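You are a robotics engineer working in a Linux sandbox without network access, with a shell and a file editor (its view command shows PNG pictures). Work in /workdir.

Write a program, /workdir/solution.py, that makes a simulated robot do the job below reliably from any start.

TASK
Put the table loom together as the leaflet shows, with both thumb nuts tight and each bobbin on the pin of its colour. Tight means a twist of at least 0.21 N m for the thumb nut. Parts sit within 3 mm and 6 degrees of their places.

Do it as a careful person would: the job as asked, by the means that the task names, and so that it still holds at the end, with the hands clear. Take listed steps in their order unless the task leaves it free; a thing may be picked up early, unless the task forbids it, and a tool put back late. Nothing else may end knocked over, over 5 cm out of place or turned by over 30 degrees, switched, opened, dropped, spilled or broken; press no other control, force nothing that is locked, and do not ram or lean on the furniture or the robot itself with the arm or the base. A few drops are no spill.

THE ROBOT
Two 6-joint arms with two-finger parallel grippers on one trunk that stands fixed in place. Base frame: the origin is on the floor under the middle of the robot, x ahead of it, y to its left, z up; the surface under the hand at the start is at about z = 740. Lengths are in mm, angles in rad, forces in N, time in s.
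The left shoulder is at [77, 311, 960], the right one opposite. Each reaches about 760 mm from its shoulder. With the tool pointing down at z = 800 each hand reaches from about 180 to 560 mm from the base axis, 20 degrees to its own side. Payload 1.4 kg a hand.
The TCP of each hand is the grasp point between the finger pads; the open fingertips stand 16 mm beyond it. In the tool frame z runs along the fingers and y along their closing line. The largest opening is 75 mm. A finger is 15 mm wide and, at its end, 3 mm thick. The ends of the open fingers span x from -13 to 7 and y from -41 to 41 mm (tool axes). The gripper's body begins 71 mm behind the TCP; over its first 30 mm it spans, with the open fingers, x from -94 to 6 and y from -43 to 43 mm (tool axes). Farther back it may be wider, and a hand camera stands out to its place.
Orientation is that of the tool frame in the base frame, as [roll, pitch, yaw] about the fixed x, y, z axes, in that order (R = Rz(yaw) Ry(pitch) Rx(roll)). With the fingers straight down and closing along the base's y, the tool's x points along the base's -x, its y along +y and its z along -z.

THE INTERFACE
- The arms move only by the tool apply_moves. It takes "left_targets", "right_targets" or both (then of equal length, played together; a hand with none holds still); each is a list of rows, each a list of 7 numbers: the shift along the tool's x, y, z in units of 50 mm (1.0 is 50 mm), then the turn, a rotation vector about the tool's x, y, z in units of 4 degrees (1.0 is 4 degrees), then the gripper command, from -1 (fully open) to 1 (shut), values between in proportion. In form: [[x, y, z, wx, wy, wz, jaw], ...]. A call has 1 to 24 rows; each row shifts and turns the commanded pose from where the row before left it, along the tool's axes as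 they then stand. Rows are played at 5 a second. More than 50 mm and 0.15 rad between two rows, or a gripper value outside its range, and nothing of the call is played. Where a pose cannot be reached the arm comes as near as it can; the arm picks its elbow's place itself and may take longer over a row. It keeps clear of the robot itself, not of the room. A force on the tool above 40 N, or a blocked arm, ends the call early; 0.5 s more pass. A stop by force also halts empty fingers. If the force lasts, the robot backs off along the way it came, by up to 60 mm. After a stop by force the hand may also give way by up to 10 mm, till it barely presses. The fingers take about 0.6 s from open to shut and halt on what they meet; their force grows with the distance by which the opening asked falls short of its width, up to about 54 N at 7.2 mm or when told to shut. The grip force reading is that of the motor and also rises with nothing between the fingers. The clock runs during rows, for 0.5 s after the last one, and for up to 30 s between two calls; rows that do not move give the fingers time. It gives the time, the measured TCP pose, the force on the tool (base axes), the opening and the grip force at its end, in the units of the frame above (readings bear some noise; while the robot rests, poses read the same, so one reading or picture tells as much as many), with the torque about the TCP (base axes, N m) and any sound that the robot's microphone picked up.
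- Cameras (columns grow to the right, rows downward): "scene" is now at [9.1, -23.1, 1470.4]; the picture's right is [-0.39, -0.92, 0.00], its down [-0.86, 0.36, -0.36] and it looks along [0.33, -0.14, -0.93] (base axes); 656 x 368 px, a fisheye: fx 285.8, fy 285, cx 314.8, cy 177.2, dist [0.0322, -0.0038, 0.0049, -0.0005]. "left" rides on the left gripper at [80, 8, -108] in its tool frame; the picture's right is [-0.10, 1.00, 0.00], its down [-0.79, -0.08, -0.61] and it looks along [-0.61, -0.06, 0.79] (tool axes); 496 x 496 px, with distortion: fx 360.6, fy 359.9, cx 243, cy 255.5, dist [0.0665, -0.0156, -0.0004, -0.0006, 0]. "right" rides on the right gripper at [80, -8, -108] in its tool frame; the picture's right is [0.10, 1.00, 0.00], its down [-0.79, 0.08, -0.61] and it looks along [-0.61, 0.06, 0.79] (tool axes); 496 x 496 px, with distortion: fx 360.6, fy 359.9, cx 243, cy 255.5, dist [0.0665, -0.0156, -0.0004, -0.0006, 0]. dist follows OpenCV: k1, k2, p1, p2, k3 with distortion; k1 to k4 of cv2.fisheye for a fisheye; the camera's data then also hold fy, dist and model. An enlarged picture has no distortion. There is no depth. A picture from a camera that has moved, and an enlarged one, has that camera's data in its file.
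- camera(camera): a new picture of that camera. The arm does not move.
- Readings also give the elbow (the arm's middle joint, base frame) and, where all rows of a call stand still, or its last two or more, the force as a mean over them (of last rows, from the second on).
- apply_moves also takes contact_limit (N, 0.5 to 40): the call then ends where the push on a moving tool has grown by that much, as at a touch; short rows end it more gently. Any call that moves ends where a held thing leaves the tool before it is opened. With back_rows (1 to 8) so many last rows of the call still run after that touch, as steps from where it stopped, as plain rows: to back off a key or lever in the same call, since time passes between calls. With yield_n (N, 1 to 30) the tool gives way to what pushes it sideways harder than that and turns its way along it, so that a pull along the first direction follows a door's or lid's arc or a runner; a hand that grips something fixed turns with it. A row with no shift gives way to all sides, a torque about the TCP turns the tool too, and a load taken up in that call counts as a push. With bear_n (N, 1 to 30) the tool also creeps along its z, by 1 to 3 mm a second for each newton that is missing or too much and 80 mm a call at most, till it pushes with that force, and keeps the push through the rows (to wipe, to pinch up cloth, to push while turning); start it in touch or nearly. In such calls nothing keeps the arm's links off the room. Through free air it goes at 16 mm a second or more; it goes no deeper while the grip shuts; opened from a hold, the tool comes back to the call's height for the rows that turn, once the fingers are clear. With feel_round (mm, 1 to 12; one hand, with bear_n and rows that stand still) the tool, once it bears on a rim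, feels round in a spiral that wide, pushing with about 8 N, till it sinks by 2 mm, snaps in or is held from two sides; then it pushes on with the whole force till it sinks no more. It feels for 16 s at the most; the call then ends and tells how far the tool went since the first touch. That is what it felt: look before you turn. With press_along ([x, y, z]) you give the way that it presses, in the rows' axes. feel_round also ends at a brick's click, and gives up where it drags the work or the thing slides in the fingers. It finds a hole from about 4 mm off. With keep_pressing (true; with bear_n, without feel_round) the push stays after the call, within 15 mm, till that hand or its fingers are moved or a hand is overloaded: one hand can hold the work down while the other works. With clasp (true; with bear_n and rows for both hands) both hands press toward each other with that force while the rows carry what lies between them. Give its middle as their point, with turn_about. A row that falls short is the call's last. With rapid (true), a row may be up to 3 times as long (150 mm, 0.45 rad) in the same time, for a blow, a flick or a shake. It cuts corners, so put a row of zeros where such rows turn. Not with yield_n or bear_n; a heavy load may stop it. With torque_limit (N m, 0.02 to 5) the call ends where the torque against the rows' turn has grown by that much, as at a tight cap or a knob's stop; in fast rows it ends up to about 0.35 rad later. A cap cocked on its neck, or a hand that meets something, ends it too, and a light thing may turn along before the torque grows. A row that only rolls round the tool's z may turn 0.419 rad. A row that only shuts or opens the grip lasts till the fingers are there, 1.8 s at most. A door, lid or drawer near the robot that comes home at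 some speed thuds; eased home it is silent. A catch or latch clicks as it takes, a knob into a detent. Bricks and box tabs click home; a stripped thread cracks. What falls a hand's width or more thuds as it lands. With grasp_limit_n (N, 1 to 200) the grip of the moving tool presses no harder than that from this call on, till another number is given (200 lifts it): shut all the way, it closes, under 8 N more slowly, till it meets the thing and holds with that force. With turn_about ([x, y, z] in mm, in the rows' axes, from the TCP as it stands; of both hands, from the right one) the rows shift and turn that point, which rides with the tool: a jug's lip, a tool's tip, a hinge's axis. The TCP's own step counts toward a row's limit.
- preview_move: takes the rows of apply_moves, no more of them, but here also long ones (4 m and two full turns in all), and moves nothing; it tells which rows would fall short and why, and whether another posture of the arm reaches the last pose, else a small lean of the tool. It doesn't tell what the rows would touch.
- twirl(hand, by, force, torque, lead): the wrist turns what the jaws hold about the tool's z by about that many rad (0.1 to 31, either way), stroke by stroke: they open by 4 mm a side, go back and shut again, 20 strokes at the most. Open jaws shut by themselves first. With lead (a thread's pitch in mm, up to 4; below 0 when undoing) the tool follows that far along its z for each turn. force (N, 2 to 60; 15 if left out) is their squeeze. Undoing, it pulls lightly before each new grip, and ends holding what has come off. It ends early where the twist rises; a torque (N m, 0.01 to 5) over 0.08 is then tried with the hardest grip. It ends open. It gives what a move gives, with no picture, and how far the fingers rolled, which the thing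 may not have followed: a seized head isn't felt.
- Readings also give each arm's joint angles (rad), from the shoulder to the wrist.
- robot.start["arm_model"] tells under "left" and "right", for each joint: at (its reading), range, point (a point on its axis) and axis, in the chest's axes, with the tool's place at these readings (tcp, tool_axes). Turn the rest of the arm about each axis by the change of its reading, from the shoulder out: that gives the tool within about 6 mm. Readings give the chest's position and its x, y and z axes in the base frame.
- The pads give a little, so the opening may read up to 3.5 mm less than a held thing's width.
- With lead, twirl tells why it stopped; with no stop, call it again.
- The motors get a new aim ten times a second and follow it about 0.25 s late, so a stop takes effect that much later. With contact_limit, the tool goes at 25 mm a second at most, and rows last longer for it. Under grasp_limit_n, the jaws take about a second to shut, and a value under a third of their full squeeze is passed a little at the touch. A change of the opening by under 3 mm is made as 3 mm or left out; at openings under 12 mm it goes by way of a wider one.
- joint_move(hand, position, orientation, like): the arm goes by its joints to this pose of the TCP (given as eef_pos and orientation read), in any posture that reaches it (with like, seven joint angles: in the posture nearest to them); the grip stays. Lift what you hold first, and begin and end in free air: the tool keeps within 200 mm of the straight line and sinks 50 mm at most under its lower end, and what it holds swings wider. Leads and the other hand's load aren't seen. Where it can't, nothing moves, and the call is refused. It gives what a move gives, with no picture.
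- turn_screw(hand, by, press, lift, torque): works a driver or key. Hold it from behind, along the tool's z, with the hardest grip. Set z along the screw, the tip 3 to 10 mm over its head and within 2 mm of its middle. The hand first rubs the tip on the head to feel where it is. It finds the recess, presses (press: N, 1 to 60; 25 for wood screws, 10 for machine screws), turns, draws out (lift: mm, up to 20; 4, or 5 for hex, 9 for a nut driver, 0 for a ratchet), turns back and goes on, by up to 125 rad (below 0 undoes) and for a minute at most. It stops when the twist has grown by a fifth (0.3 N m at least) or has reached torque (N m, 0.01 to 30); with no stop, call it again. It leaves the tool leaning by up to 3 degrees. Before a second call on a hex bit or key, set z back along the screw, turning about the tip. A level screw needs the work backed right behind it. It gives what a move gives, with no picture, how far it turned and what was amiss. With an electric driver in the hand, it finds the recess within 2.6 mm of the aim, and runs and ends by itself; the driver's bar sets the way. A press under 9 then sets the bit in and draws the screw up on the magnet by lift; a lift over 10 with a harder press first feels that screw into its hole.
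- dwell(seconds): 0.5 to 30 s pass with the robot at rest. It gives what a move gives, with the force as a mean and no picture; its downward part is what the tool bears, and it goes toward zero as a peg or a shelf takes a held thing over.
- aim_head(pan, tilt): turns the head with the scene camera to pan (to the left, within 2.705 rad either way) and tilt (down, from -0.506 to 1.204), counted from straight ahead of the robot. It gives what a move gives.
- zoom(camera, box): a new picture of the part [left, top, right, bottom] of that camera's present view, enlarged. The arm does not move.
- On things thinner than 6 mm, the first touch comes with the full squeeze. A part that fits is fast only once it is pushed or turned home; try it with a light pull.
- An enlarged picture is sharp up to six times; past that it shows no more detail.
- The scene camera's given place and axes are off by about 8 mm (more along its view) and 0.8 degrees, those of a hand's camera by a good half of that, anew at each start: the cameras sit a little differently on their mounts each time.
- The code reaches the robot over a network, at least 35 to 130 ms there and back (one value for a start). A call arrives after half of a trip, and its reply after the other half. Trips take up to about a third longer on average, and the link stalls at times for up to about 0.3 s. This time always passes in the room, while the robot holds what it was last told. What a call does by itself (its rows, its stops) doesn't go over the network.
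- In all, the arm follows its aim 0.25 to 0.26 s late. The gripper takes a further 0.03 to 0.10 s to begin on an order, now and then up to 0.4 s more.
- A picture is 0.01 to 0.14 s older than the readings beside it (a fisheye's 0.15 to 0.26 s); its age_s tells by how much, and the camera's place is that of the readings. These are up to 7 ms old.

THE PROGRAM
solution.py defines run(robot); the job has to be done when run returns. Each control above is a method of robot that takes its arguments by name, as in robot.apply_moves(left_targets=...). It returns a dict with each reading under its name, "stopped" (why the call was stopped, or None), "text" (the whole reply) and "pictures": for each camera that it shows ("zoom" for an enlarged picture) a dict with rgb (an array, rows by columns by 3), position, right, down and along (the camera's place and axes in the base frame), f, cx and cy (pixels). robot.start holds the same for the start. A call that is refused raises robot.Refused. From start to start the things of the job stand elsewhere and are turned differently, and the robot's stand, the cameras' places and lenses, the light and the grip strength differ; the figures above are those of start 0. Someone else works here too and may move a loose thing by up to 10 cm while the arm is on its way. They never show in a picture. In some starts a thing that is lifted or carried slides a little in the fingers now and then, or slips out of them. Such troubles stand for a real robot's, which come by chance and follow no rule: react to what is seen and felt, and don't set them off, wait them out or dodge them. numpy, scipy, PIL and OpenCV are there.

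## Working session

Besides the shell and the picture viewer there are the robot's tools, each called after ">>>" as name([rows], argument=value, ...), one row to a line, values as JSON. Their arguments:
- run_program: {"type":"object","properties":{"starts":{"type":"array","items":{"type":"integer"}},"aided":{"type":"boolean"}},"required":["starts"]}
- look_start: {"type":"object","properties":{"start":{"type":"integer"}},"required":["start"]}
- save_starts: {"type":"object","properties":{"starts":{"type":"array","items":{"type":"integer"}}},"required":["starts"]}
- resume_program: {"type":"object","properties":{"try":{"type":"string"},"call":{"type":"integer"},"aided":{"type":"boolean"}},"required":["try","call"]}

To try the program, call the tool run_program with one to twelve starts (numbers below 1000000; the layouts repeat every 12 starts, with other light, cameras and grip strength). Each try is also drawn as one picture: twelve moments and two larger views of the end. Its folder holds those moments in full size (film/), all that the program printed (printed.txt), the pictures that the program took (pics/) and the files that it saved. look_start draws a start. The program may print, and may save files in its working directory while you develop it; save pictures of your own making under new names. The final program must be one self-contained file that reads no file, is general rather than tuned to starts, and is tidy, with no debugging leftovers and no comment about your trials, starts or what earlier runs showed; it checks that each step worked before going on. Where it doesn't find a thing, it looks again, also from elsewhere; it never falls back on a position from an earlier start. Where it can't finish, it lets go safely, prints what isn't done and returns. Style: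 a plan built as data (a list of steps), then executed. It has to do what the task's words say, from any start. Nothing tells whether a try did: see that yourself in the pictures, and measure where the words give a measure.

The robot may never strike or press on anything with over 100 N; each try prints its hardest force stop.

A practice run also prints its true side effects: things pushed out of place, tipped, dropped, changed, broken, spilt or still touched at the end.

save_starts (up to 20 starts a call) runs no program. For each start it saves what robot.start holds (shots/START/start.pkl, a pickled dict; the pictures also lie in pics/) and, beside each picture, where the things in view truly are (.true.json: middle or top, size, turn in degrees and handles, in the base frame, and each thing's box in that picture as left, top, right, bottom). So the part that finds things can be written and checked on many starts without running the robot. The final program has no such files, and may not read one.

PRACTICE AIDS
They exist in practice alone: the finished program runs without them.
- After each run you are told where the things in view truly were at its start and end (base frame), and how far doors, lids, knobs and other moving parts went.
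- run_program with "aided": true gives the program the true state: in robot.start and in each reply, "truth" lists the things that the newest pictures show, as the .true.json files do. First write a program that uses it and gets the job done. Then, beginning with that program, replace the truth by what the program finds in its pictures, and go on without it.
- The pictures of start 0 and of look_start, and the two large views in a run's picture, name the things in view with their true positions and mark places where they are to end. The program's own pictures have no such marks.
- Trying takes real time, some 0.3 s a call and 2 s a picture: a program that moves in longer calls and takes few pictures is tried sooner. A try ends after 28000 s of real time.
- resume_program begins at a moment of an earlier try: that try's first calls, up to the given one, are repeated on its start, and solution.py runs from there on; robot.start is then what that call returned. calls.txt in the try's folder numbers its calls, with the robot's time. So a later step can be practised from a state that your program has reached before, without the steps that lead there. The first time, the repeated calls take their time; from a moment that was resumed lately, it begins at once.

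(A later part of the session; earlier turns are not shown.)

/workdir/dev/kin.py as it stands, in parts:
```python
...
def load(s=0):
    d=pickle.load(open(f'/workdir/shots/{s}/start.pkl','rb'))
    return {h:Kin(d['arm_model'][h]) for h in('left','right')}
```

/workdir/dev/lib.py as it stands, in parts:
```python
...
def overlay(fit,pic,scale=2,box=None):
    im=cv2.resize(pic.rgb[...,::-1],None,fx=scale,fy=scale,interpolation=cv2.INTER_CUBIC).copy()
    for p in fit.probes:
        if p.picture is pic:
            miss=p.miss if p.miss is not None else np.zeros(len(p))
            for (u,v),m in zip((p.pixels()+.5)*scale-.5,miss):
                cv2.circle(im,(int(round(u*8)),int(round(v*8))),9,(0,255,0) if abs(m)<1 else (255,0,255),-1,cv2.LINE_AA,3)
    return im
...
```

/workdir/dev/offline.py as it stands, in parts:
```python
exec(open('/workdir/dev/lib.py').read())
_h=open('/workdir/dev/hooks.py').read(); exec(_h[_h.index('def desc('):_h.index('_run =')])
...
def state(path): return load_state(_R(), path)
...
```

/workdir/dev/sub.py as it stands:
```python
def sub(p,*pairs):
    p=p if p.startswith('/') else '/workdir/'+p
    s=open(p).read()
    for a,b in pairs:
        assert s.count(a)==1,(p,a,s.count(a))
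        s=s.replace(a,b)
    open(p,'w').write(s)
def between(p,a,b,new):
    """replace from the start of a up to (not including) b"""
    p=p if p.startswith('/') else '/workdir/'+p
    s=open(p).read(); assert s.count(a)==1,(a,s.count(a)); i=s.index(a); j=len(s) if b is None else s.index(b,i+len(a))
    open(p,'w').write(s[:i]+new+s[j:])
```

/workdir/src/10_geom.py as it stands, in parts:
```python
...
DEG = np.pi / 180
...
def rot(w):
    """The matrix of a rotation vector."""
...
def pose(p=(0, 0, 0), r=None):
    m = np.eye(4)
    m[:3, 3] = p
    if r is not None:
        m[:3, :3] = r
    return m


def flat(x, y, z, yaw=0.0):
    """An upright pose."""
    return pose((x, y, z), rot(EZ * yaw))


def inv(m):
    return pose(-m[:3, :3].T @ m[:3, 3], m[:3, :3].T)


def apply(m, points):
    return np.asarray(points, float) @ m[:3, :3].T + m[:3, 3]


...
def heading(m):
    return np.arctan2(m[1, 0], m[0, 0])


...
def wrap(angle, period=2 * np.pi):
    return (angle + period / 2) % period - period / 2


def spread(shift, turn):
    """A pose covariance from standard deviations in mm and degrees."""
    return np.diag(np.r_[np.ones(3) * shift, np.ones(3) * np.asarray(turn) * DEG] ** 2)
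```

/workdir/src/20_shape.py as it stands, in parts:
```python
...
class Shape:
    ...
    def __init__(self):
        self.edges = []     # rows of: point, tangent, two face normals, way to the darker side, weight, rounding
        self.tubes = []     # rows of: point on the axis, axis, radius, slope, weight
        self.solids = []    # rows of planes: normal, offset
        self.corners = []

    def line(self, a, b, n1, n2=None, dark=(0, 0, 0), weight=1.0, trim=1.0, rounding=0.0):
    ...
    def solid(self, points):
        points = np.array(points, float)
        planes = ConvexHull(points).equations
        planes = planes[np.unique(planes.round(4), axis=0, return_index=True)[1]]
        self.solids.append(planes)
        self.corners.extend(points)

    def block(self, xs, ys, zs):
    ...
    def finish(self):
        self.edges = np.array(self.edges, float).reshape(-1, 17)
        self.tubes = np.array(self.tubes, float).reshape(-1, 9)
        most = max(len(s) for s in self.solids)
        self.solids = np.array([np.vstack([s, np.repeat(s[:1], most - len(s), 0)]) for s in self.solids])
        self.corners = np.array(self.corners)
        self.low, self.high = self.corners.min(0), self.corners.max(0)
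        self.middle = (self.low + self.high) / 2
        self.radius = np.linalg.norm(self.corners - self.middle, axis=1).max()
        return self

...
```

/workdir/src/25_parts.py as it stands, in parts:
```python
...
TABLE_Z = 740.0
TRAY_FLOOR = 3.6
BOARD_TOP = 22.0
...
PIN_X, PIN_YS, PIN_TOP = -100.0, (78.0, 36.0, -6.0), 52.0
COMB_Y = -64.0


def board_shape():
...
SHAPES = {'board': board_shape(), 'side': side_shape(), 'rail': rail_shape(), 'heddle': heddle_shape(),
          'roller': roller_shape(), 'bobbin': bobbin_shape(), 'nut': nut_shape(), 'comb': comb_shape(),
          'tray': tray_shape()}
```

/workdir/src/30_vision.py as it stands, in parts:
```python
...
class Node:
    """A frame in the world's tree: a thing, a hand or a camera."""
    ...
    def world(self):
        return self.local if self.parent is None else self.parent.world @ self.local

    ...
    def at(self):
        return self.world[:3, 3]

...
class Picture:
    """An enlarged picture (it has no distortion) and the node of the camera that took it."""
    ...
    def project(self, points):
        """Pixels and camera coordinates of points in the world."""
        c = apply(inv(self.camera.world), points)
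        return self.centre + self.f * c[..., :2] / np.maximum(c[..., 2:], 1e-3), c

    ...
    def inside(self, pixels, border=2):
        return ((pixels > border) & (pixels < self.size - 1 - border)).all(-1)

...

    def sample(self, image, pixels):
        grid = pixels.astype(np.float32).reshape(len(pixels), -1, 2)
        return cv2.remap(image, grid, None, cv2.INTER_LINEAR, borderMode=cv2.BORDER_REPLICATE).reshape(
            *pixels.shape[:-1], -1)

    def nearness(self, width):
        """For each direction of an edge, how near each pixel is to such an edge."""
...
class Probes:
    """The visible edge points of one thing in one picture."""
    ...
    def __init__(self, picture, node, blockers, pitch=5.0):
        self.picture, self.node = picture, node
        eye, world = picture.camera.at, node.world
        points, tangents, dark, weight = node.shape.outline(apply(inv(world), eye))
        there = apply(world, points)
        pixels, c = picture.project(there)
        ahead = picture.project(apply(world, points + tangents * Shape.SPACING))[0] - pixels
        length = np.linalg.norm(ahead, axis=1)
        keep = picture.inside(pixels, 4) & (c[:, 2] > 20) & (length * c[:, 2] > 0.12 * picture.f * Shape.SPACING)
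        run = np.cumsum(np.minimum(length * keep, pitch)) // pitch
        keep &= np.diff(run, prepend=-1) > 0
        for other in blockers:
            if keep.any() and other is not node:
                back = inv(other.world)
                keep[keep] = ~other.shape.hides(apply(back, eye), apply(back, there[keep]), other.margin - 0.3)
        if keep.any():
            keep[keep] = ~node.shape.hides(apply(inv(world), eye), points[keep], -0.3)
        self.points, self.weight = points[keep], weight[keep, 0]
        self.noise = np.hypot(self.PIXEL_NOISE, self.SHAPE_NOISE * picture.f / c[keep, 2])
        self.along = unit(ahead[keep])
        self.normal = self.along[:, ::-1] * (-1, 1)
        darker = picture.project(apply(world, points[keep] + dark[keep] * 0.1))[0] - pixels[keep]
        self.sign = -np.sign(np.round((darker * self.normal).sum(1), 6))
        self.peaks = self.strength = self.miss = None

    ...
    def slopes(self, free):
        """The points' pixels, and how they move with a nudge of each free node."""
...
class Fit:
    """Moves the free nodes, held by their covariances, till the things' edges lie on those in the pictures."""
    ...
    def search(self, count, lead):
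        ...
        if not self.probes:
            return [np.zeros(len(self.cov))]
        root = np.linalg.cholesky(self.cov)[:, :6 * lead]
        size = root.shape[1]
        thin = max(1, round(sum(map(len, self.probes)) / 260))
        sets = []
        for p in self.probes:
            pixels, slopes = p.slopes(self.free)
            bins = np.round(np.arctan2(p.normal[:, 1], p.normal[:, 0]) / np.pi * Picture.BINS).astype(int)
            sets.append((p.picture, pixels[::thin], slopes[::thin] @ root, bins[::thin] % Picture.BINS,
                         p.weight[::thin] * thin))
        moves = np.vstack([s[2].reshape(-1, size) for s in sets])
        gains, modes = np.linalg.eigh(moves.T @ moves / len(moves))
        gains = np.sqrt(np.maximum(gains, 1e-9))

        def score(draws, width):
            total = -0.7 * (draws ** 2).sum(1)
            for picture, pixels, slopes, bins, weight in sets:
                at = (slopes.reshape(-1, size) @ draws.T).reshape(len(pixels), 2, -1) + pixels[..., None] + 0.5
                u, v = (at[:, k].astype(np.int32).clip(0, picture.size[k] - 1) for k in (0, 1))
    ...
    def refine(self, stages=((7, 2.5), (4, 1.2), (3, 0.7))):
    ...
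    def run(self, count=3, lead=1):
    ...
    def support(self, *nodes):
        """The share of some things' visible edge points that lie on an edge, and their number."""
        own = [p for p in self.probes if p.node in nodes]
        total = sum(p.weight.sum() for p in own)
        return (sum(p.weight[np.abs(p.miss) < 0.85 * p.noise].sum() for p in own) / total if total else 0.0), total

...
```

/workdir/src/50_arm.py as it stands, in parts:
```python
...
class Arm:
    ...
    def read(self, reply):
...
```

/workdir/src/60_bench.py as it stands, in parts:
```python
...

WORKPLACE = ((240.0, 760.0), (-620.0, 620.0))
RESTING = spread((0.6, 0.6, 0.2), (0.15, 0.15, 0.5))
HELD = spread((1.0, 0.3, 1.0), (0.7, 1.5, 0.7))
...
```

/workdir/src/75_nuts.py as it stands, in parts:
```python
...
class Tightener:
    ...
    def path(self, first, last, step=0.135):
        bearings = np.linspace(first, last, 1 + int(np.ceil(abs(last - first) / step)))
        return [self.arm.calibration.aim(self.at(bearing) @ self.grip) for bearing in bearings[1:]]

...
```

View /tmp/m.png

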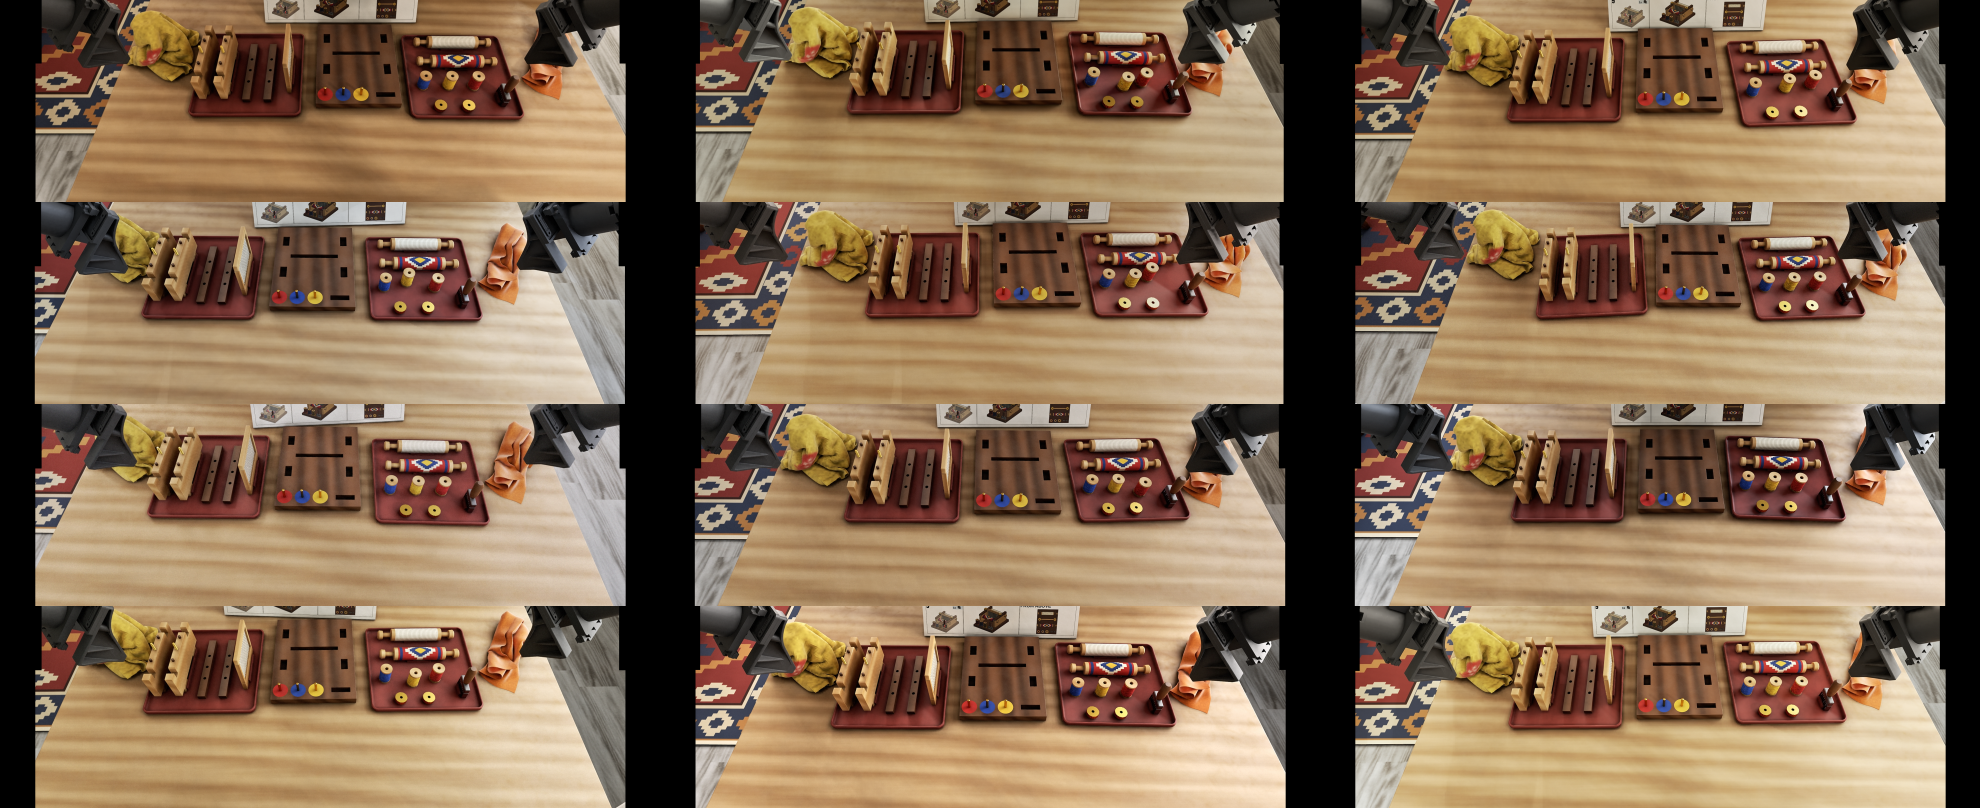

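```bash
cd /workdir; python3 - <<'E'
import sys; sys.path.insert(0,'/workdir/dev')
from sub import *
sub('src/30_vision.py',('''    def sample(self, image, pixels):''','''    def cut(self, node, margin):
        """The part of the picture round a thing."""
        pixels = self.project(apply(node.world, node.shape.corners))[0]
        low = np.clip(pixels.min(0) - margin, 0, self.size - 20).astype(int)
        high = np.clip(pixels.max(0) + margin, low + 20, self.size).astype(int)
        cx, cy = self.centre - low
        return Picture(dict(rgb=self.rgb[low[1]:high[1], low[0]:high[0]], f=self.f, cx=cx, cy=cy), self.camera)

    def sample(self, image, pixels):'''),
('''        darker = picture''','''        self.bins = np.round(np.arctan2(*self.normal.T[::-1]) / np.pi * Picture.BINS).astype(int) % Picture.BINS
        darker = picture'''),
('''            bins = np.round(np.arctan2(p.normal[:, 1], p.normal[:, 0]) / np.pi * Picture.BINS).astype(int)
            sets.append((p.picture, pixels[::thin], slopes[::thin] @ root, bins[::thin] % Picture.BINS,
                         p.weight[::thin] * thin))
''','''            sets.append((p.picture, pixels[::thin], slopes[::thin] @ root, p.bins[::thin], p.weight[::thin] * thin))
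'''))
E
cat > src/35_search.py <<'E'


# ---------------------------------------------------------------------------
# Searching a picture for a thing whose place is not known
# ---------------------------------------------------------------------------

WORKPLACE = ((240.0, 740.0), (-560.0, 560.0))


def floor_under(spots, things):
    """The height of the table, a tray or the board at each of some places (x, y)."""
    heights = np.full(len(spots), TABLE_Z)
    for thing in things:
        if thing.name in FLOORS:
            own = apply(inv(thing.world), np.c_[spots, heights])[:, :2]
            heights[(np.abs(own) < thing.shape.high[:2]).all(1)] = TABLE_Z + FLOORS[thing.name]
    return heights


def rests(shape, turns):
    """Poses in which a shape rests with its middle over the origin, from turns in degrees."""
    for turn in turns:
        r = rot(np.multiply(turn, DEG))
        yield pose(np.r_[-(r @ shape.middle)[:2], -(shape.corners @ r[2]).min()], r)


def unexplained(picture, things):
    """A mask of the pixels that no known part covers."""
    mask = np.ones(picture.size[::-1], np.uint8)
    for thing in things:
        if thing.name not in FLOORS:
            for corners in thing.shape.pieces:
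                pixels, c = picture.project(apply(thing.world, corners))
                if c[:, 2].min() > 20:
                    cv2.fillConvexPoly(mask, cv2.convexHull(np.int32(pixels.clip(-1e4, 1e4))), 0)
    return cv2.erode(mask, np.ones((5, 5), np.uint8))


def scan(picture, shape, rest, period, things, count):
    """The likeliest poses of a shape that rests in one way anywhere on the workplace; period is that of its yaw."""
    step = np.clip(shape.radius / 17, 2.5, 9)
    spots = np.stack(np.meshgrid(*(np.arange(*ends, step) for ends in WORKPLACE)), -1).reshape(-1, 2)
    spots = np.c_[spots, floor_under(spots, things)]
    pixels, c = picture.project(spots)
    seen = picture.inside(pixels) & (c[:, 2] > 100)
    spots, scale = spots[seen], picture.f / np.median(c[seen, 2])
    near = picture.nearness(round(0.55 * step * scale)) * unexplained(picture, things)
    reach = np.linalg.norm(apply(rest, shape.corners)[:, :2], axis=1).max()
    yaws = np.linspace(0, period, 1 + int(period * reach / step), endpoint=False)
    scores = np.zeros((len(yaws), len(spots)), np.float32)
    cells = np.unique((spots[:, :2] - spots[:, :2].min(0)) // 190, axis=0, return_inverse=True)[1].ravel()
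    for cell in (np.flatnonzero(cells == i) for i in range(cells.max() + 1)):
        centre = spots[cell].mean(0)
        shifts = np.float32((spots[cell] - centre) @ picture.camera.world[:3, :3]).T
        for i, yaw in enumerate(yaws):
            p = Probes(picture, Node('', flat(*centre, yaw) @ rest, shape), [], scale * max(3, shape.radius / 8))
            c = np.float32(picture.project(apply(p.node.world, p.points))[1]).T[:, :, None] + shifts[:, None]
            u, v = ((c[k] / c[2] * picture.f + float(picture.centre[k] + 0.5)).astype(np.int32)
                    .clip(0, picture.size[k] - 1) for k in (0, 1))
            scores[i, cell] = p.weight @ near[p.bins[:, None], v, u] / np.sqrt(p.weight.sum() + 5)
    found = []
    for _ in range(count):
        i, j = np.unravel_index(scores.argmax(), scores.shape)
        found.append(flat(*spots[j], yaws[i]) @ rest)
        alike = np.abs(wrap(yaws - yaws[i], period + 1e-9)) * reach < 4 * step
        scores[np.ix_(alike, np.linalg.norm(spots - spots[j], axis=1) < 3 * step)] = 0
    return found
E
python3 - <<'E'
import sys; sys.path.insert(0,'/workdir/dev')
from sub import *
sub('src/20_shape.py',("        self.corners = []\n","        self.pieces = []    # the corners of each solid\n"),
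("        self.corners.extend(points)\n","        self.pieces.append(points)\n"),
("self.corners = np.array(self.corners)","self.corners = np.vstack(self.pieces)"))
sub('src/25_parts.py',("COMB_Y = -64.0\n","COMB_Y = -64.0\nFLOORS = {'tray': TRAY_FLOOR, 'board': BOARD_TOP}\n"))
sub('src/60_bench.py',("WORKPLACE = ((240.0, 760.0), (-620.0, 620.0))\n",""))
E
cat > /tmp/d.py <<'E'
exec(open('/workdir/dev/offline.py').read())
def pano(k,run='023'):
    f=glob.glob(f'/workdir/runs/{run}_start{k}/pano_*.png')[0]; d=pickle.load(open(f[:-3]+'pkl','rb')); d['rgb']=cv2.imread(f)[...,::-1].copy()
    return Picture(d,Node('head',d['cam'],cov=spread(8,.8)))
for k in map(int,sys.argv[1:]):
    b=state(f'/workdir/runs/023_start{k}/state_16.pkl'); pic=pano(k); things=[]; body=[n for a in b.arms for n in a.body]
    for name,n,period in (('board',1,2),('tray',2,1),('side',2,1),('heddle',1,1),('roller',2,1),('rail',2,1),('comb',1,1),('bobbin',3,0),('nut',2,0)):
        s=SHAPES[name]; t=time.time(); rest=next(rests(s,[(0,0,0)]))
        c=scan(pic,s,rest,period*np.pi,things,8); t1=time.time()-t; out=[]
        for m in c:
            node=Node(name,m,s,cov=spread((4,4,1),(.3,.3,3))); cut=pic.cut(node,40)
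            free=[node]+([pic.camera] if name=='board' else []); h=pic.camera.local
            f=Fit([cut],[node],free,things+body).run(count=2); out.append((f.support(node),node,pic.camera.local)); pic.camera.local=h
        print(k,name,'%.1f %.1f'%(t1,time.time()-t-t1),' '.join('[%.0f %.0f %.0f: %.2f/%.0f]'%(*o[1].at[:2],heading(o[1].world)/DEG,*o[0]) for o in out))
        got=[]
        for sup,node,h in sorted(out,key=lambda o:-o[0][0]):
            if len(got)<n and all(np.linalg.norm(node.at-g.at)>20 for g in got):
                got.append(node)
                if name=='board': pic.camera.local=h
        things+=got
    f=Fit([pic],things,[pic.camera]+things,things+body); f.refine(); print([(t.name,round(f.support(t)[0],2)) for t in things])
    cv2.imwrite('/tmp/m.png',overlay(f,pic,1)[:560,450:2350])
E
python3 /tmp/d.py 12 | sed 's/np.float64//g'
```

```text
12 board 5.0 1.1 [582 -65 0: 0.94/638] [628 -65 -180: 0.60/595] [545 -327 180: 0.32/679] [582 -29 0: 0.46/640] [546 -290 179: 0.36/673] [545 -281 -0: 0.34/695] [529 -316 88: 0.39/697] [545 -343 -1: 0.31/699]
12 tray 0.8 0.9 [561 203 0: 1.00/28] [557 198 90: 0.89/28] [566 160 90: 0.87/28] [562 165 0: 0.88/28] [548 -315 -0: 0.72/29] [553 -316 89: 0.64/28] [567 -54 90: 0.82/28] [554 -292 90: 0.66/21]
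12 side 2.2 0.5 [556 248 0: 0.83/278] [556 298 0: 0.86/256] [575 101 1: 0.48/264] [514 76 -0: 0.48/279] [530 76 0: 0.40/273] [556 308 7: 0.39/263] [568 40 0: 0.40/181] [541 40 0: 0.43/195]
12 heddle 1.9 0.4 [558 100 0: 0.70/209] [584 98 4: 0.44/152] [510 75 0: 0.46/214] [561 -516 -1: 0.28/130] [605 100 0: 0.40/203] [579 -312 89: 0.42/244] [614 100 8: 0.49/121] [561 100 0: 0.72/209]
12 roller 2.1 0.4 [649 -319 89: 0.93/215] [586 -318 89: 0.87/226] [649 -286 89: 0.51/213] [649 -351 89: 0.56/217] [650 -253 90: 0.50/204] [649 -310 89: 0.66/215] [652 -232 87: 0.41/182] [587 546 93: 0.26/115]
12 rail 1.7 0.3 [557 149 0: 0.81/180] [557 199 0: 0.87/181] [592 -177 -0: 0.64/121] [558 -177 0: 0.61/129] [609 -176 -0: 0.61/122] [523 199 0: 0.63/177] [577 199 0: 0.58/177] [570 -176 -0: 0.67/105]
12 comb 1.5 0.3 [484 -408 177: 0.66/108] [485 -408 127: 0.60/99] [485 -408 75: 0.46/114] [484 -407 -1: 0.72/109] [510 41 2: 0.32/66] [556 40 0: 0.29/63] [528 40 1: 0.30/61] [578 79 175: 0.46/82]
12 bobbin 0.4 0.2 [521 -350 0: 0.88/78] [522 -226 0: 0.84/76] [521 -288 0: 0.85/78] [442 -309 0: 0.42/81] [442 -247 -0: 0.42/80] [496 -332 0: 0.40/80] [496 -273 -0: 0.35/78] [629 346 -0: 0.47/59]
12 nut 0.2 0.2 [459 -258 -0: 0.92/53] [459 -323 0: 0.96/53] [535 -520 0: 0.35/55] [459 -322 0: 0.98/53] [656 360 0: 0.39/49] [531 -482 -0: 0.36/53] [599 455 -0: 0.37/52] [607 452 -0: 0.25/52]
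[('board', (0.94)), ('tray', (0.99)), ('tray', (0.88)), ('side', (0.8)), ('side', (0.83)), ('heddle', (0.7)), ('roller', (0.93)), ('roller', (0.87)), ('rail', (0.87)), ('rail', (0.79)), ('comb', (0.77)), ('bobbin', (0.82)), ('bobbin', (0.85)), ('bobbin', (0.84)), ('nut', (0.94)), ('nut', (0.93))]
```

View /tmp/m.png

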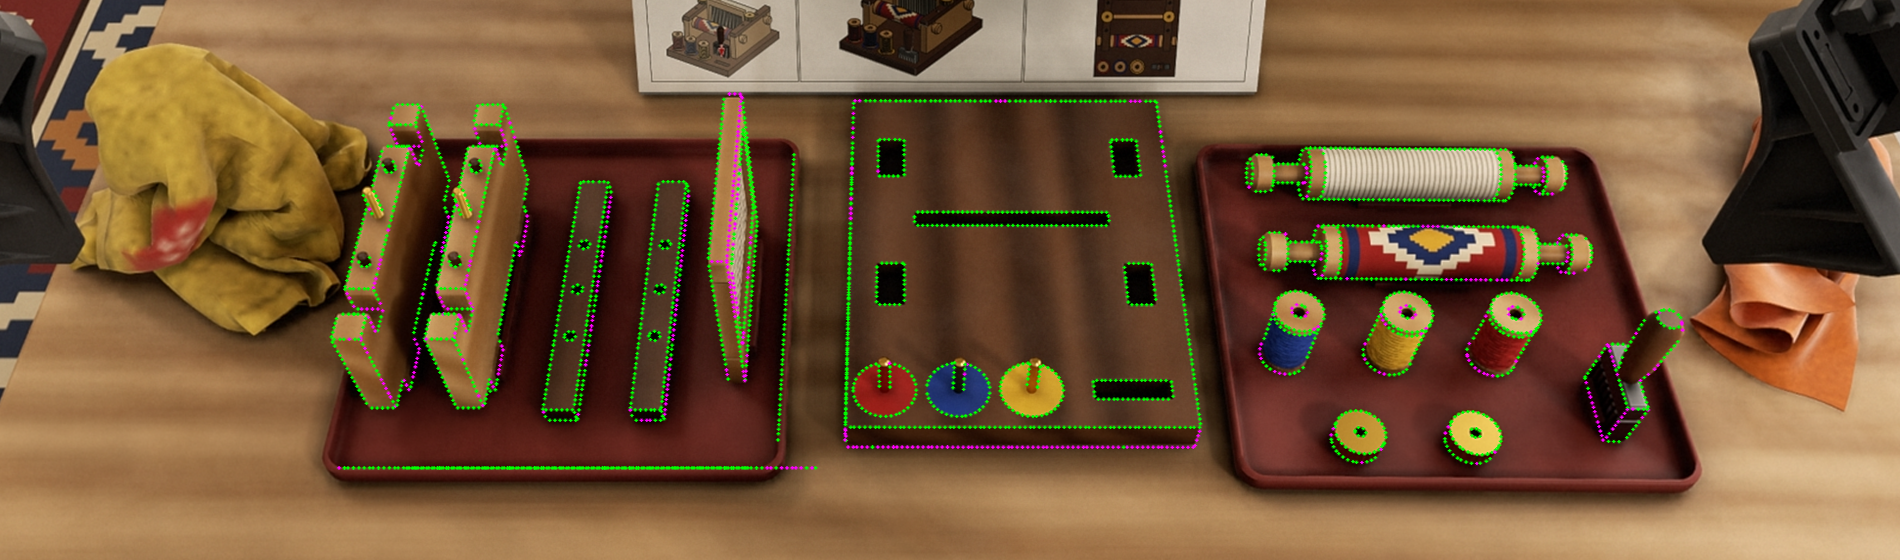

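```bash
cd /workdir && ls && wc -l src/*
```

```text
build.py
dev
pics
runs
shots
solution.py
src
start0
  108 src/10_geom.py
  132 src/20_shape.py
  113 src/25_parts.py
  276 src/30_vision.py
   67 src/35_search.py
  199 src/40_kinematics.py
   94 src/45_grips.py
  207 src/50_arm.py
  106 src/60_bench.py
  271 src/70_builder.py
   92 src/75_nuts.py
   27 src/90_plan.py
 1692 total
```

```bash
cd /workdir && cat src/00* src/10_geom* src/20_shape* src/25_parts*
```

```text
import itertools

import cv2
import numpy as np
from scipy.spatial import ConvexHull
from scipy.spatial.transform import Rotation

# ---------------------------------------------------------------------------
# Rigid motions (mm and rad)
# ---------------------------------------------------------------------------

DEG = np.pi / 180
EX, EY, EZ = np.eye(3)


def unit(v):
    v = np.asarray(v, float)
    return v / np.maximum(np.linalg.norm(v, axis=-1, keepdims=True), 1e-12)


def skew(v):
    return np.array([[0, -v[2], v[1]], [v[2], 0, -v[0]], [-v[1], v[0], 0.0]])


def rot(w):
    """The matrix of a rotation vector."""
    angle = np.linalg.norm(w)
    if angle < 1e-12:
        return np.eye(3)
    k = skew(np.asarray(w) / angle)
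    return np.eye(3) + np.sin(angle) * k + (1 - np.cos(angle)) * k @ k


def rotvec(r):
    """The rotation vector of a matrix."""
    v = np.array([r[2, 1] - r[1, 2], r[0, 2] - r[2, 0], r[1, 0] - r[0, 1]]) / 2
    sin, cos = np.linalg.norm(v), (np.trace(r) - 1) / 2
    if cos < -0.9:
        return Rotation.from_matrix(r).as_rotvec()
    return v * (np.arctan2(sin, cos) / sin) if sin > 1e-12 else v


def pose(p=(0, 0, 0), r=None):
    m = np.eye(4)
    m[:3, 3] = p
    if r is not None:
        m[:3, :3] = r
    return m


def flat(x, y, z, yaw=0.0):
    """An upright pose."""
    return pose((x, y, z), rot(EZ * yaw))


def inv(m):
    return pose(-m[:3, :3].T @ m[:3, 3], m[:3, :3].T)


def apply(m, points):
    return np.asarray(points, float) @ m[:3, :3].T + m[:3, 3]


def nudge(m, step):
    """A pose shifted by step[:3] and turned by step[3:] about its own origin, in its parent's axes."""
    return pose(m[:3, 3] + step[:3], rot(step[3:]) @ m[:3, :3])


def gap(a, b):
    """The step that nudges pose a to pose b."""
    return np.r_[b[:3, 3] - a[:3, 3], rotvec(b[:3, :3] @ a[:3, :3].T)]


def distance(a, b):
    """How far two poses are apart, for a thing of the hand's size."""
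    return np.linalg.norm(gap(a, b) * (1, 1, 1, 150, 150, 150))


def shifted(m, shift):
    return pose(m[:3, 3] + shift, m[:3, :3])


def raised(m, height):
    return shifted(m, EZ * height)


def turned(m, centre, w):
    """A pose turned by the rotation vector w about a point."""
    r = rot(w)
    return pose(centre + r @ (m[:3, 3] - centre), r @ m[:3, :3])


def heading(m):
    return np.arctan2(m[1, 0], m[0, 0])


def lean_of(m):
    """The angle between a pose's z axis and the vertical."""
    return np.arccos(np.clip(m[2, 2], -1, 1))


def wrap(angle, period=2 * np.pi):
    return (angle + period / 2) % period - period / 2


def spread(shift, turn):
    """A pose covariance from standard deviations in mm and degrees."""
    return np.diag(np.r_[np.ones(3) * shift, np.ones(3) * np.asarray(turn) * DEG] ** 2)


# ---------------------------------------------------------------------------
# Shapes: edges to look for in pictures, and convex solids that hide and collide
# ---------------------------------------------------------------------------

class Shape:
    SPACING = 1.0

    def __init__(self):
        self.edges = []     # rows of: point, tangent, two face normals, way to the darker side, weight, rounding
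        self.tubes = []     # rows of: point on the axis, axis, radius, slope, weight
        self.solids = []    # rows of planes: normal, offset
        self.pieces = []    # the corners of each solid

    def line(self, a, b, n1, n2=None, dark=(0, 0, 0), weight=1.0, trim=1.0, rounding=0.0):
        a, b = np.array(a, float), np.array(b, float)
        length = np.linalg.norm(b - a)
        along = (b - a) / length
        trim = min(trim, length / 3)
        for s in np.linspace(trim, length - trim, max(1, round((length - 2 * trim) / self.SPACING) + 1)):
            self.edges.append([*(a + s * along), *along, *n1, *(n1 if n2 is None else n2), *dark, weight, rounding])

    def ring(self, centre, axis, radius, n1, n2=None, dark=0, weight=1.0):
        """A circle; its face normals are given as (outward, along the axis), its darker side as outward."""
        u = unit(np.cross(axis, EX if abs(axis[0]) < 0.9 else EY))
        v = np.cross(axis, u)
        n2 = n1 if n2 is None else n2
        for a in np.linspace(0, 2 * np.pi, round(2 * np.pi * radius / self.SPACING), endpoint=False):
            out = u * np.cos(a) + v * np.sin(a)
            self.edges.append([*(centre + radius * out), *np.cross(axis, out), *(n1[0] * out + n1[1] * axis),
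                               *(n2[0] * out + n2[1] * axis), *(dark * out), weight, 0])

    def solid(self, points):
        points = np.array(points, float)
        planes = ConvexHull(points).equations
        planes = planes[np.unique(planes.round(4), axis=0, return_index=True)[1]]
        self.solids.append(planes)
        self.pieces.append(points)

    def block(self, xs, ys, zs):
        self.solid(list(itertools.product(xs, ys, zs)))

    def prism(self, outline, half, skip=(), rounding=0.9):
        """The edges of an anticlockwise outline in (x, z), drawn out from y = -half to half."""
        points = np.array([(x, 0, z) for x, z in outline], float)
        normals = unit(np.cross(np.roll(points, -1, 0) - points, -EY))
        for i, (a, b) in enumerate(zip(points, np.roll(points, -1, 0))):
            if i not in skip:
                for side in (-1, 1):
                    self.line(a + side * half * EY, b + side * half * EY, normals[i], side * EY, rounding=rounding)
            if i not in skip and (i - 1) % len(points) not in skip:
                outer = normals[i - 1] @ (b - a) < 0
                self.line(a - half * EY, a + half * EY, normals[i - 1], normals[i], rounding=rounding * outer)

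    def pocket(self, x, y, z, half_x, half_y):
        """The rim of a dark rectangular hole in a top face."""
        for side in (-1, 1):
            self.line((x - half_x, y + side * half_y, z), (x + half_x, y + side * half_y, z), EZ, dark=-side * EY)
            self.line((x + side * half_x, y - half_y, z), (x + side * half_x, y + half_y, z), EZ, dark=-side * EX)

    def lathe(self, origin, axis, profile, rings=(), bare=(), weight=1.0):
        """A turned part from (height, radius) pairs; rings names the corners that show as edges."""
        origin = np.array(origin, float)
        points = np.array([(profile[0][0], 0), *profile, (profile[-1][0], 0)], float)
        steps = np.diff(points, axis=0)
        normals = unit(steps * (1, -1))
        for i in rings:
            self.ring(origin + profile[i][0] * axis, axis, profile[i][1], normals[i], normals[i + 1], weight=weight)
        u = unit(np.cross(axis, EX if abs(axis[0]) < 0.9 else EY))
        round_ = [rot(axis * a) @ u for a in np.arange(12) * np.pi / 6]
        for i, ((h0, r0), (h1, r1)) in enumerate(zip(profile, profile[1:])):
            if h1 - h0 < 0.5:
                continue
            self.solid([origin + h * axis + r * out for h, r in ((h0, r0), (h1, r1)) for out in round_])
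            slope = (r1 - r0) / (h1 - h0)
            for h in np.arange(h0 + 0.7, h1 - 0.6, self.SPACING) if i not in bare else ():
                self.tubes.append([*(origin + h * axis), *axis, r0 + slope * (h - h0), slope, weight])

    def finish(self):
        self.edges = np.array(self.edges, float).reshape(-1, 17)
        self.tubes = np.array(self.tubes, float).reshape(-1, 9)
        most = max(len(s) for s in self.solids)
        self.solids = np.array([np.vstack([s, np.repeat(s[:1], most - len(s), 0)]) for s in self.solids])
        self.corners = np.vstack(self.pieces)
        self.low, self.high = self.corners.min(0), self.corners.max(0)
        self.middle = (self.low + self.high) / 2
        self.radius = np.linalg.norm(self.corners - self.middle, axis=1).max()
        return self

    def outline(self, eye):
        """Points, tangents, darker sides and weights of the edges that face an eye."""
        points, tangents, first, second, dark, weight, rounding = np.split(self.edges, [3, 6, 9, 12, 15, 16], axis=1)
        sight = unit(eye - points)
        facing = np.array([(sight * first).sum(1), (sight * second).sum(1)])
        rim = unit(np.cross(tangents, sight))
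        rim *= np.sign((rim * (first + second)).sum(1, keepdims=True))
        out = np.where(facing.min(0)[:, None] > 0.1, unit(first + second), rim)
        found = [np.hstack([points + rounding * (out - first - second), tangents, dark, weight])[facing.max(0) > 0.06]]
        if len(self.tubes):
            centre, axis, radius, slope, weight = np.split(self.tubes, [3, 6, 7, 8], axis=1)
            height = ((eye - centre) * axis).sum(1, keepdims=True)
            across = eye - centre - height * axis
            cos = (radius + slope * height) / np.maximum(np.linalg.norm(across, axis=1, keepdims=True), 1e-6)
            sin = np.sqrt(np.maximum(1 - cos ** 2, 0))
            for side in (-1, 1):
                out = cos * unit(across) + side * sin * np.cross(axis, unit(across))
                rows = np.hstack([centre + radius * out, unit(axis + slope * out), 0 * out, weight])
                found.append(rows[np.abs(cos[:, 0]) < 0.9])
        return np.split(np.vstack(found), [3, 6, 9], axis=1)

    def hides(self, eye, points, grow):
        """Which points are hidden from an eye by the solids, grown by a margin."""
        rays = points - eye
        length = np.linalg.norm(rays, axis=1)
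        nearest = np.clip(rays @ (self.middle - eye) / length ** 2, 0, 1)
        near = np.linalg.norm(eye + nearest[:, None] * rays - self.middle, axis=1) < self.radius + max(grow, 0)
        hidden = np.zeros(len(points), bool)
        if near.any():
            normals = self.solids[..., :3]
            start = (normals @ eye + self.solids[..., 3] - grow)[..., None]
            rate = normals @ rays[near].T
            rate[np.abs(rate) < 1e-9] = 1e-9
            cross = -start / rate
            enter = np.where(rate < 0, cross, 0).max(1).clip(0)
            leave = np.where(rate > 0, cross, 1).min(1).clip(max=1)
            hidden[near] = (enter < leave).any(0)
        return hidden

    def distance(self, points):
        """A lower bound of each point's distance from the solids; below zero inside."""
        return (self.solids[..., :3] @ points.T + self.solids[..., 3:]).max(1).min(0)


# The loom's measures. Each part's origin is the middle of its underside, a roller's its centre.
TABLE_Z = 740.0
TRAY_FLOOR = 3.6
BOARD_TOP = 22.0
FRAME_X, SIDE_Y = 25.0, 75.0
TENON = 14.0
SIDE_TOP, STUD_TOP = 84.0, 106.0
RAIL_HEIGHT = 12.0
NOTCH_X, NOTCH_DEPTH, AXLE = 60.0, 19.0, 6.0
PIN_X, PIN_YS, PIN_TOP = -100.0, (78.0, 36.0, -6.0), 52.0
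COMB_Y = -64.0
FLOORS = {'tray': TRAY_FLOOR, 'board': BOARD_TOP}


def board_shape():
    s = Shape()
    s.prism([(-125, 0), (125, 0), (125, BOARD_TOP), (-125, BOARD_TOP)], 100, skip=(0,))
    for side in (-1, 1):
        s.line((side * 125, -100, 0), (side * 125, 100, 0), side * EX, weight=0.3)
        s.line((-125, side * 100, 0), (125, side * 100, 0), side * EY, weight=0.3)
        for end in (-1, 1):
            s.pocket(FRAME_X + end * 50, side * SIDE_Y, BOARD_TOP, 15.4, 8.3)
    s.block((-125, 125), (-100, 100), (0, BOARD_TOP))
    s.pocket(FRAME_X, 0, BOARD_TOP, 5.3, 60.3)
    s.pocket(PIN_X, COMB_Y, BOARD_TOP, 6.3, 22.4)
    for y in PIN_YS:
        s.ring(np.array([PIN_X, y, BOARD_TOP + 0.2]), EZ, 18, (0, 1))
        s.lathe((PIN_X, y, 0), EZ, [(BOARD_TOP, 3), (PIN_TOP - 1.5, 3), (PIN_TOP, 1.5)], bare=(1,), weight=0.6)
    return s.finish()


def side_shape():
    s = Shape()
    floor = SIDE_TOP - NOTCH_DEPTH
    half = [(35, TENON), (35, 0), (65, 0), (65, TENON), (85, TENON), (85, SIDE_TOP), (68.2, SIDE_TOP), (68.2, floor),
            (51.8, floor), (51.8, SIDE_TOP)]
    s.prism(half + [(-x, z) for x, z in half[::-1]], 8)
    s.block((-85, 85), (-8, 8), (TENON, floor))
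    s.block((-51.8, 51.8), (-8, 8), (TENON, SIDE_TOP))
    s.lathe((0, 0, 0), EZ, [(SIDE_TOP, 3), (STUD_TOP - 1.5, 3), (STUD_TOP, 1.5)], bare=(1,), weight=0.6)
    for end in (-1, 1):
        s.block((end * 68.2, end * 85), (-8, 8), (TENON, SIDE_TOP))
        s.block((end * 35, end * 65), (-8, 8), (0, TENON + 1))
        s.lathe((end * 34, 0, 0), EZ, [(SIDE_TOP, 3), (SIDE_TOP + 7, 3), (SIDE_TOP + 8, 2)], rings=(0,), bare=(1,))
    return s.finish()


def rail_shape():
    s = Shape()
    s.prism([(-85, 0), (85, 0), (85, RAIL_HEIGHT), (-85, RAIL_HEIGHT)], 9)
    s.block((-85, 85), (-9, 9), (0, RAIL_HEIGHT))
    for x in (-34, 0, 34):
        s.ring(np.array([x, 0, RAIL_HEIGHT]), EZ, 3.3, (0, 1), dark=-1)
    return s.finish()


def heddle_shape():
    s = Shape()
    s.prism([(-60, 0), (60, 0), (60, 118), (-60, 118)], 5)
    s.block((-60, 60), (-5, 5), (0, 118))
    window = [(-51, 26.3), (51, 26.3), (51, 100.3), (-51, 100.3)]
    for side, (a, b) in itertools.product((-1, 1), zip(window, np.roll(window, 1, 0))):
        s.line((a[0], side * 5, a[1]), (b[0], side * 5, b[1]), side * EY, weight=0.3)
    return s.finish()


def roller_shape():
    s = Shape()
    half = [(64, 16.3), (64, AXLE), (86, AXLE), (86, 11.7), (96, 11.7), (99, 9)]
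    s.lathe((0, 0, 0), EX, [(-h, r) for h, r in half[::-1]] + half, rings=(0, 2, 3, 4, 5, 6, 7, 8, 9, 11))
    for end in (-1, 1):
        s.ring(EX * end * 55, EX, 16.3, (1, 0))
    return s.finish()


def bobbin_shape():
    s = Shape()
    s.lathe((0, 0, 0), EZ, [(0, 14.1), (4.2, 14.1), (4.2, 13.5), (41, 13.5), (41, 14.1), (45, 14.1)], rings=(0, 4, 5))
    s.ring(EZ * 45, EZ, 4.5, (0, 1), dark=-1, weight=0.5)
    return s.finish()


def nut_shape():
    s = Shape()
    s.lathe((0, 0, 0), EZ, [(0, 9), (5, 9), (5, 14.1), (15, 14.1)], rings=(0, 2, 3))
    s.ring(EZ * 15, EZ, 3.0, (0, 1), dark=-1)
    return s.finish()


def comb_shape():
    s = Shape()
    s.prism([(-22, 0), (22, 0), (22, 36), (-22, 36)], 6)
    s.block((-22, 22), (-6, 6), (0, 36))
    s.lathe((0, 0, 0), EZ, [(36, 6), (52, 8.8), (84, 9.9), (92, 6.1)], rings=(3,))
    return s.finish()


def tray_shape():
    s = Shape()
    for side in (-1, 1):
        s.line((side * 125, -115, 12), (side * 125, 115, 12), EZ, weight=0.2)
        s.line((-110, side * 130, 12), (110, side * 130, 12), EZ, weight=0.2)
        s.block((side * 120, side * 125), (-130, 130), (0, 14))
        s.block((-125, 125), (side * 125, side * 130), (0, 14))
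    s.block((-125, 125), (-130, 130), (0, TRAY_FLOOR))
    return s.finish()


SHAPES = {'board': board_shape(), 'side': side_shape(), 'rail': rail_shape(), 'heddle': heddle_shape(),
          'roller': roller_shape(), 'bobbin': bobbin_shape(), 'nut': nut_shape(), 'comb': comb_shape(),
          'tray': tray_shape()}cat: 'src/00*': No such file or directory
```

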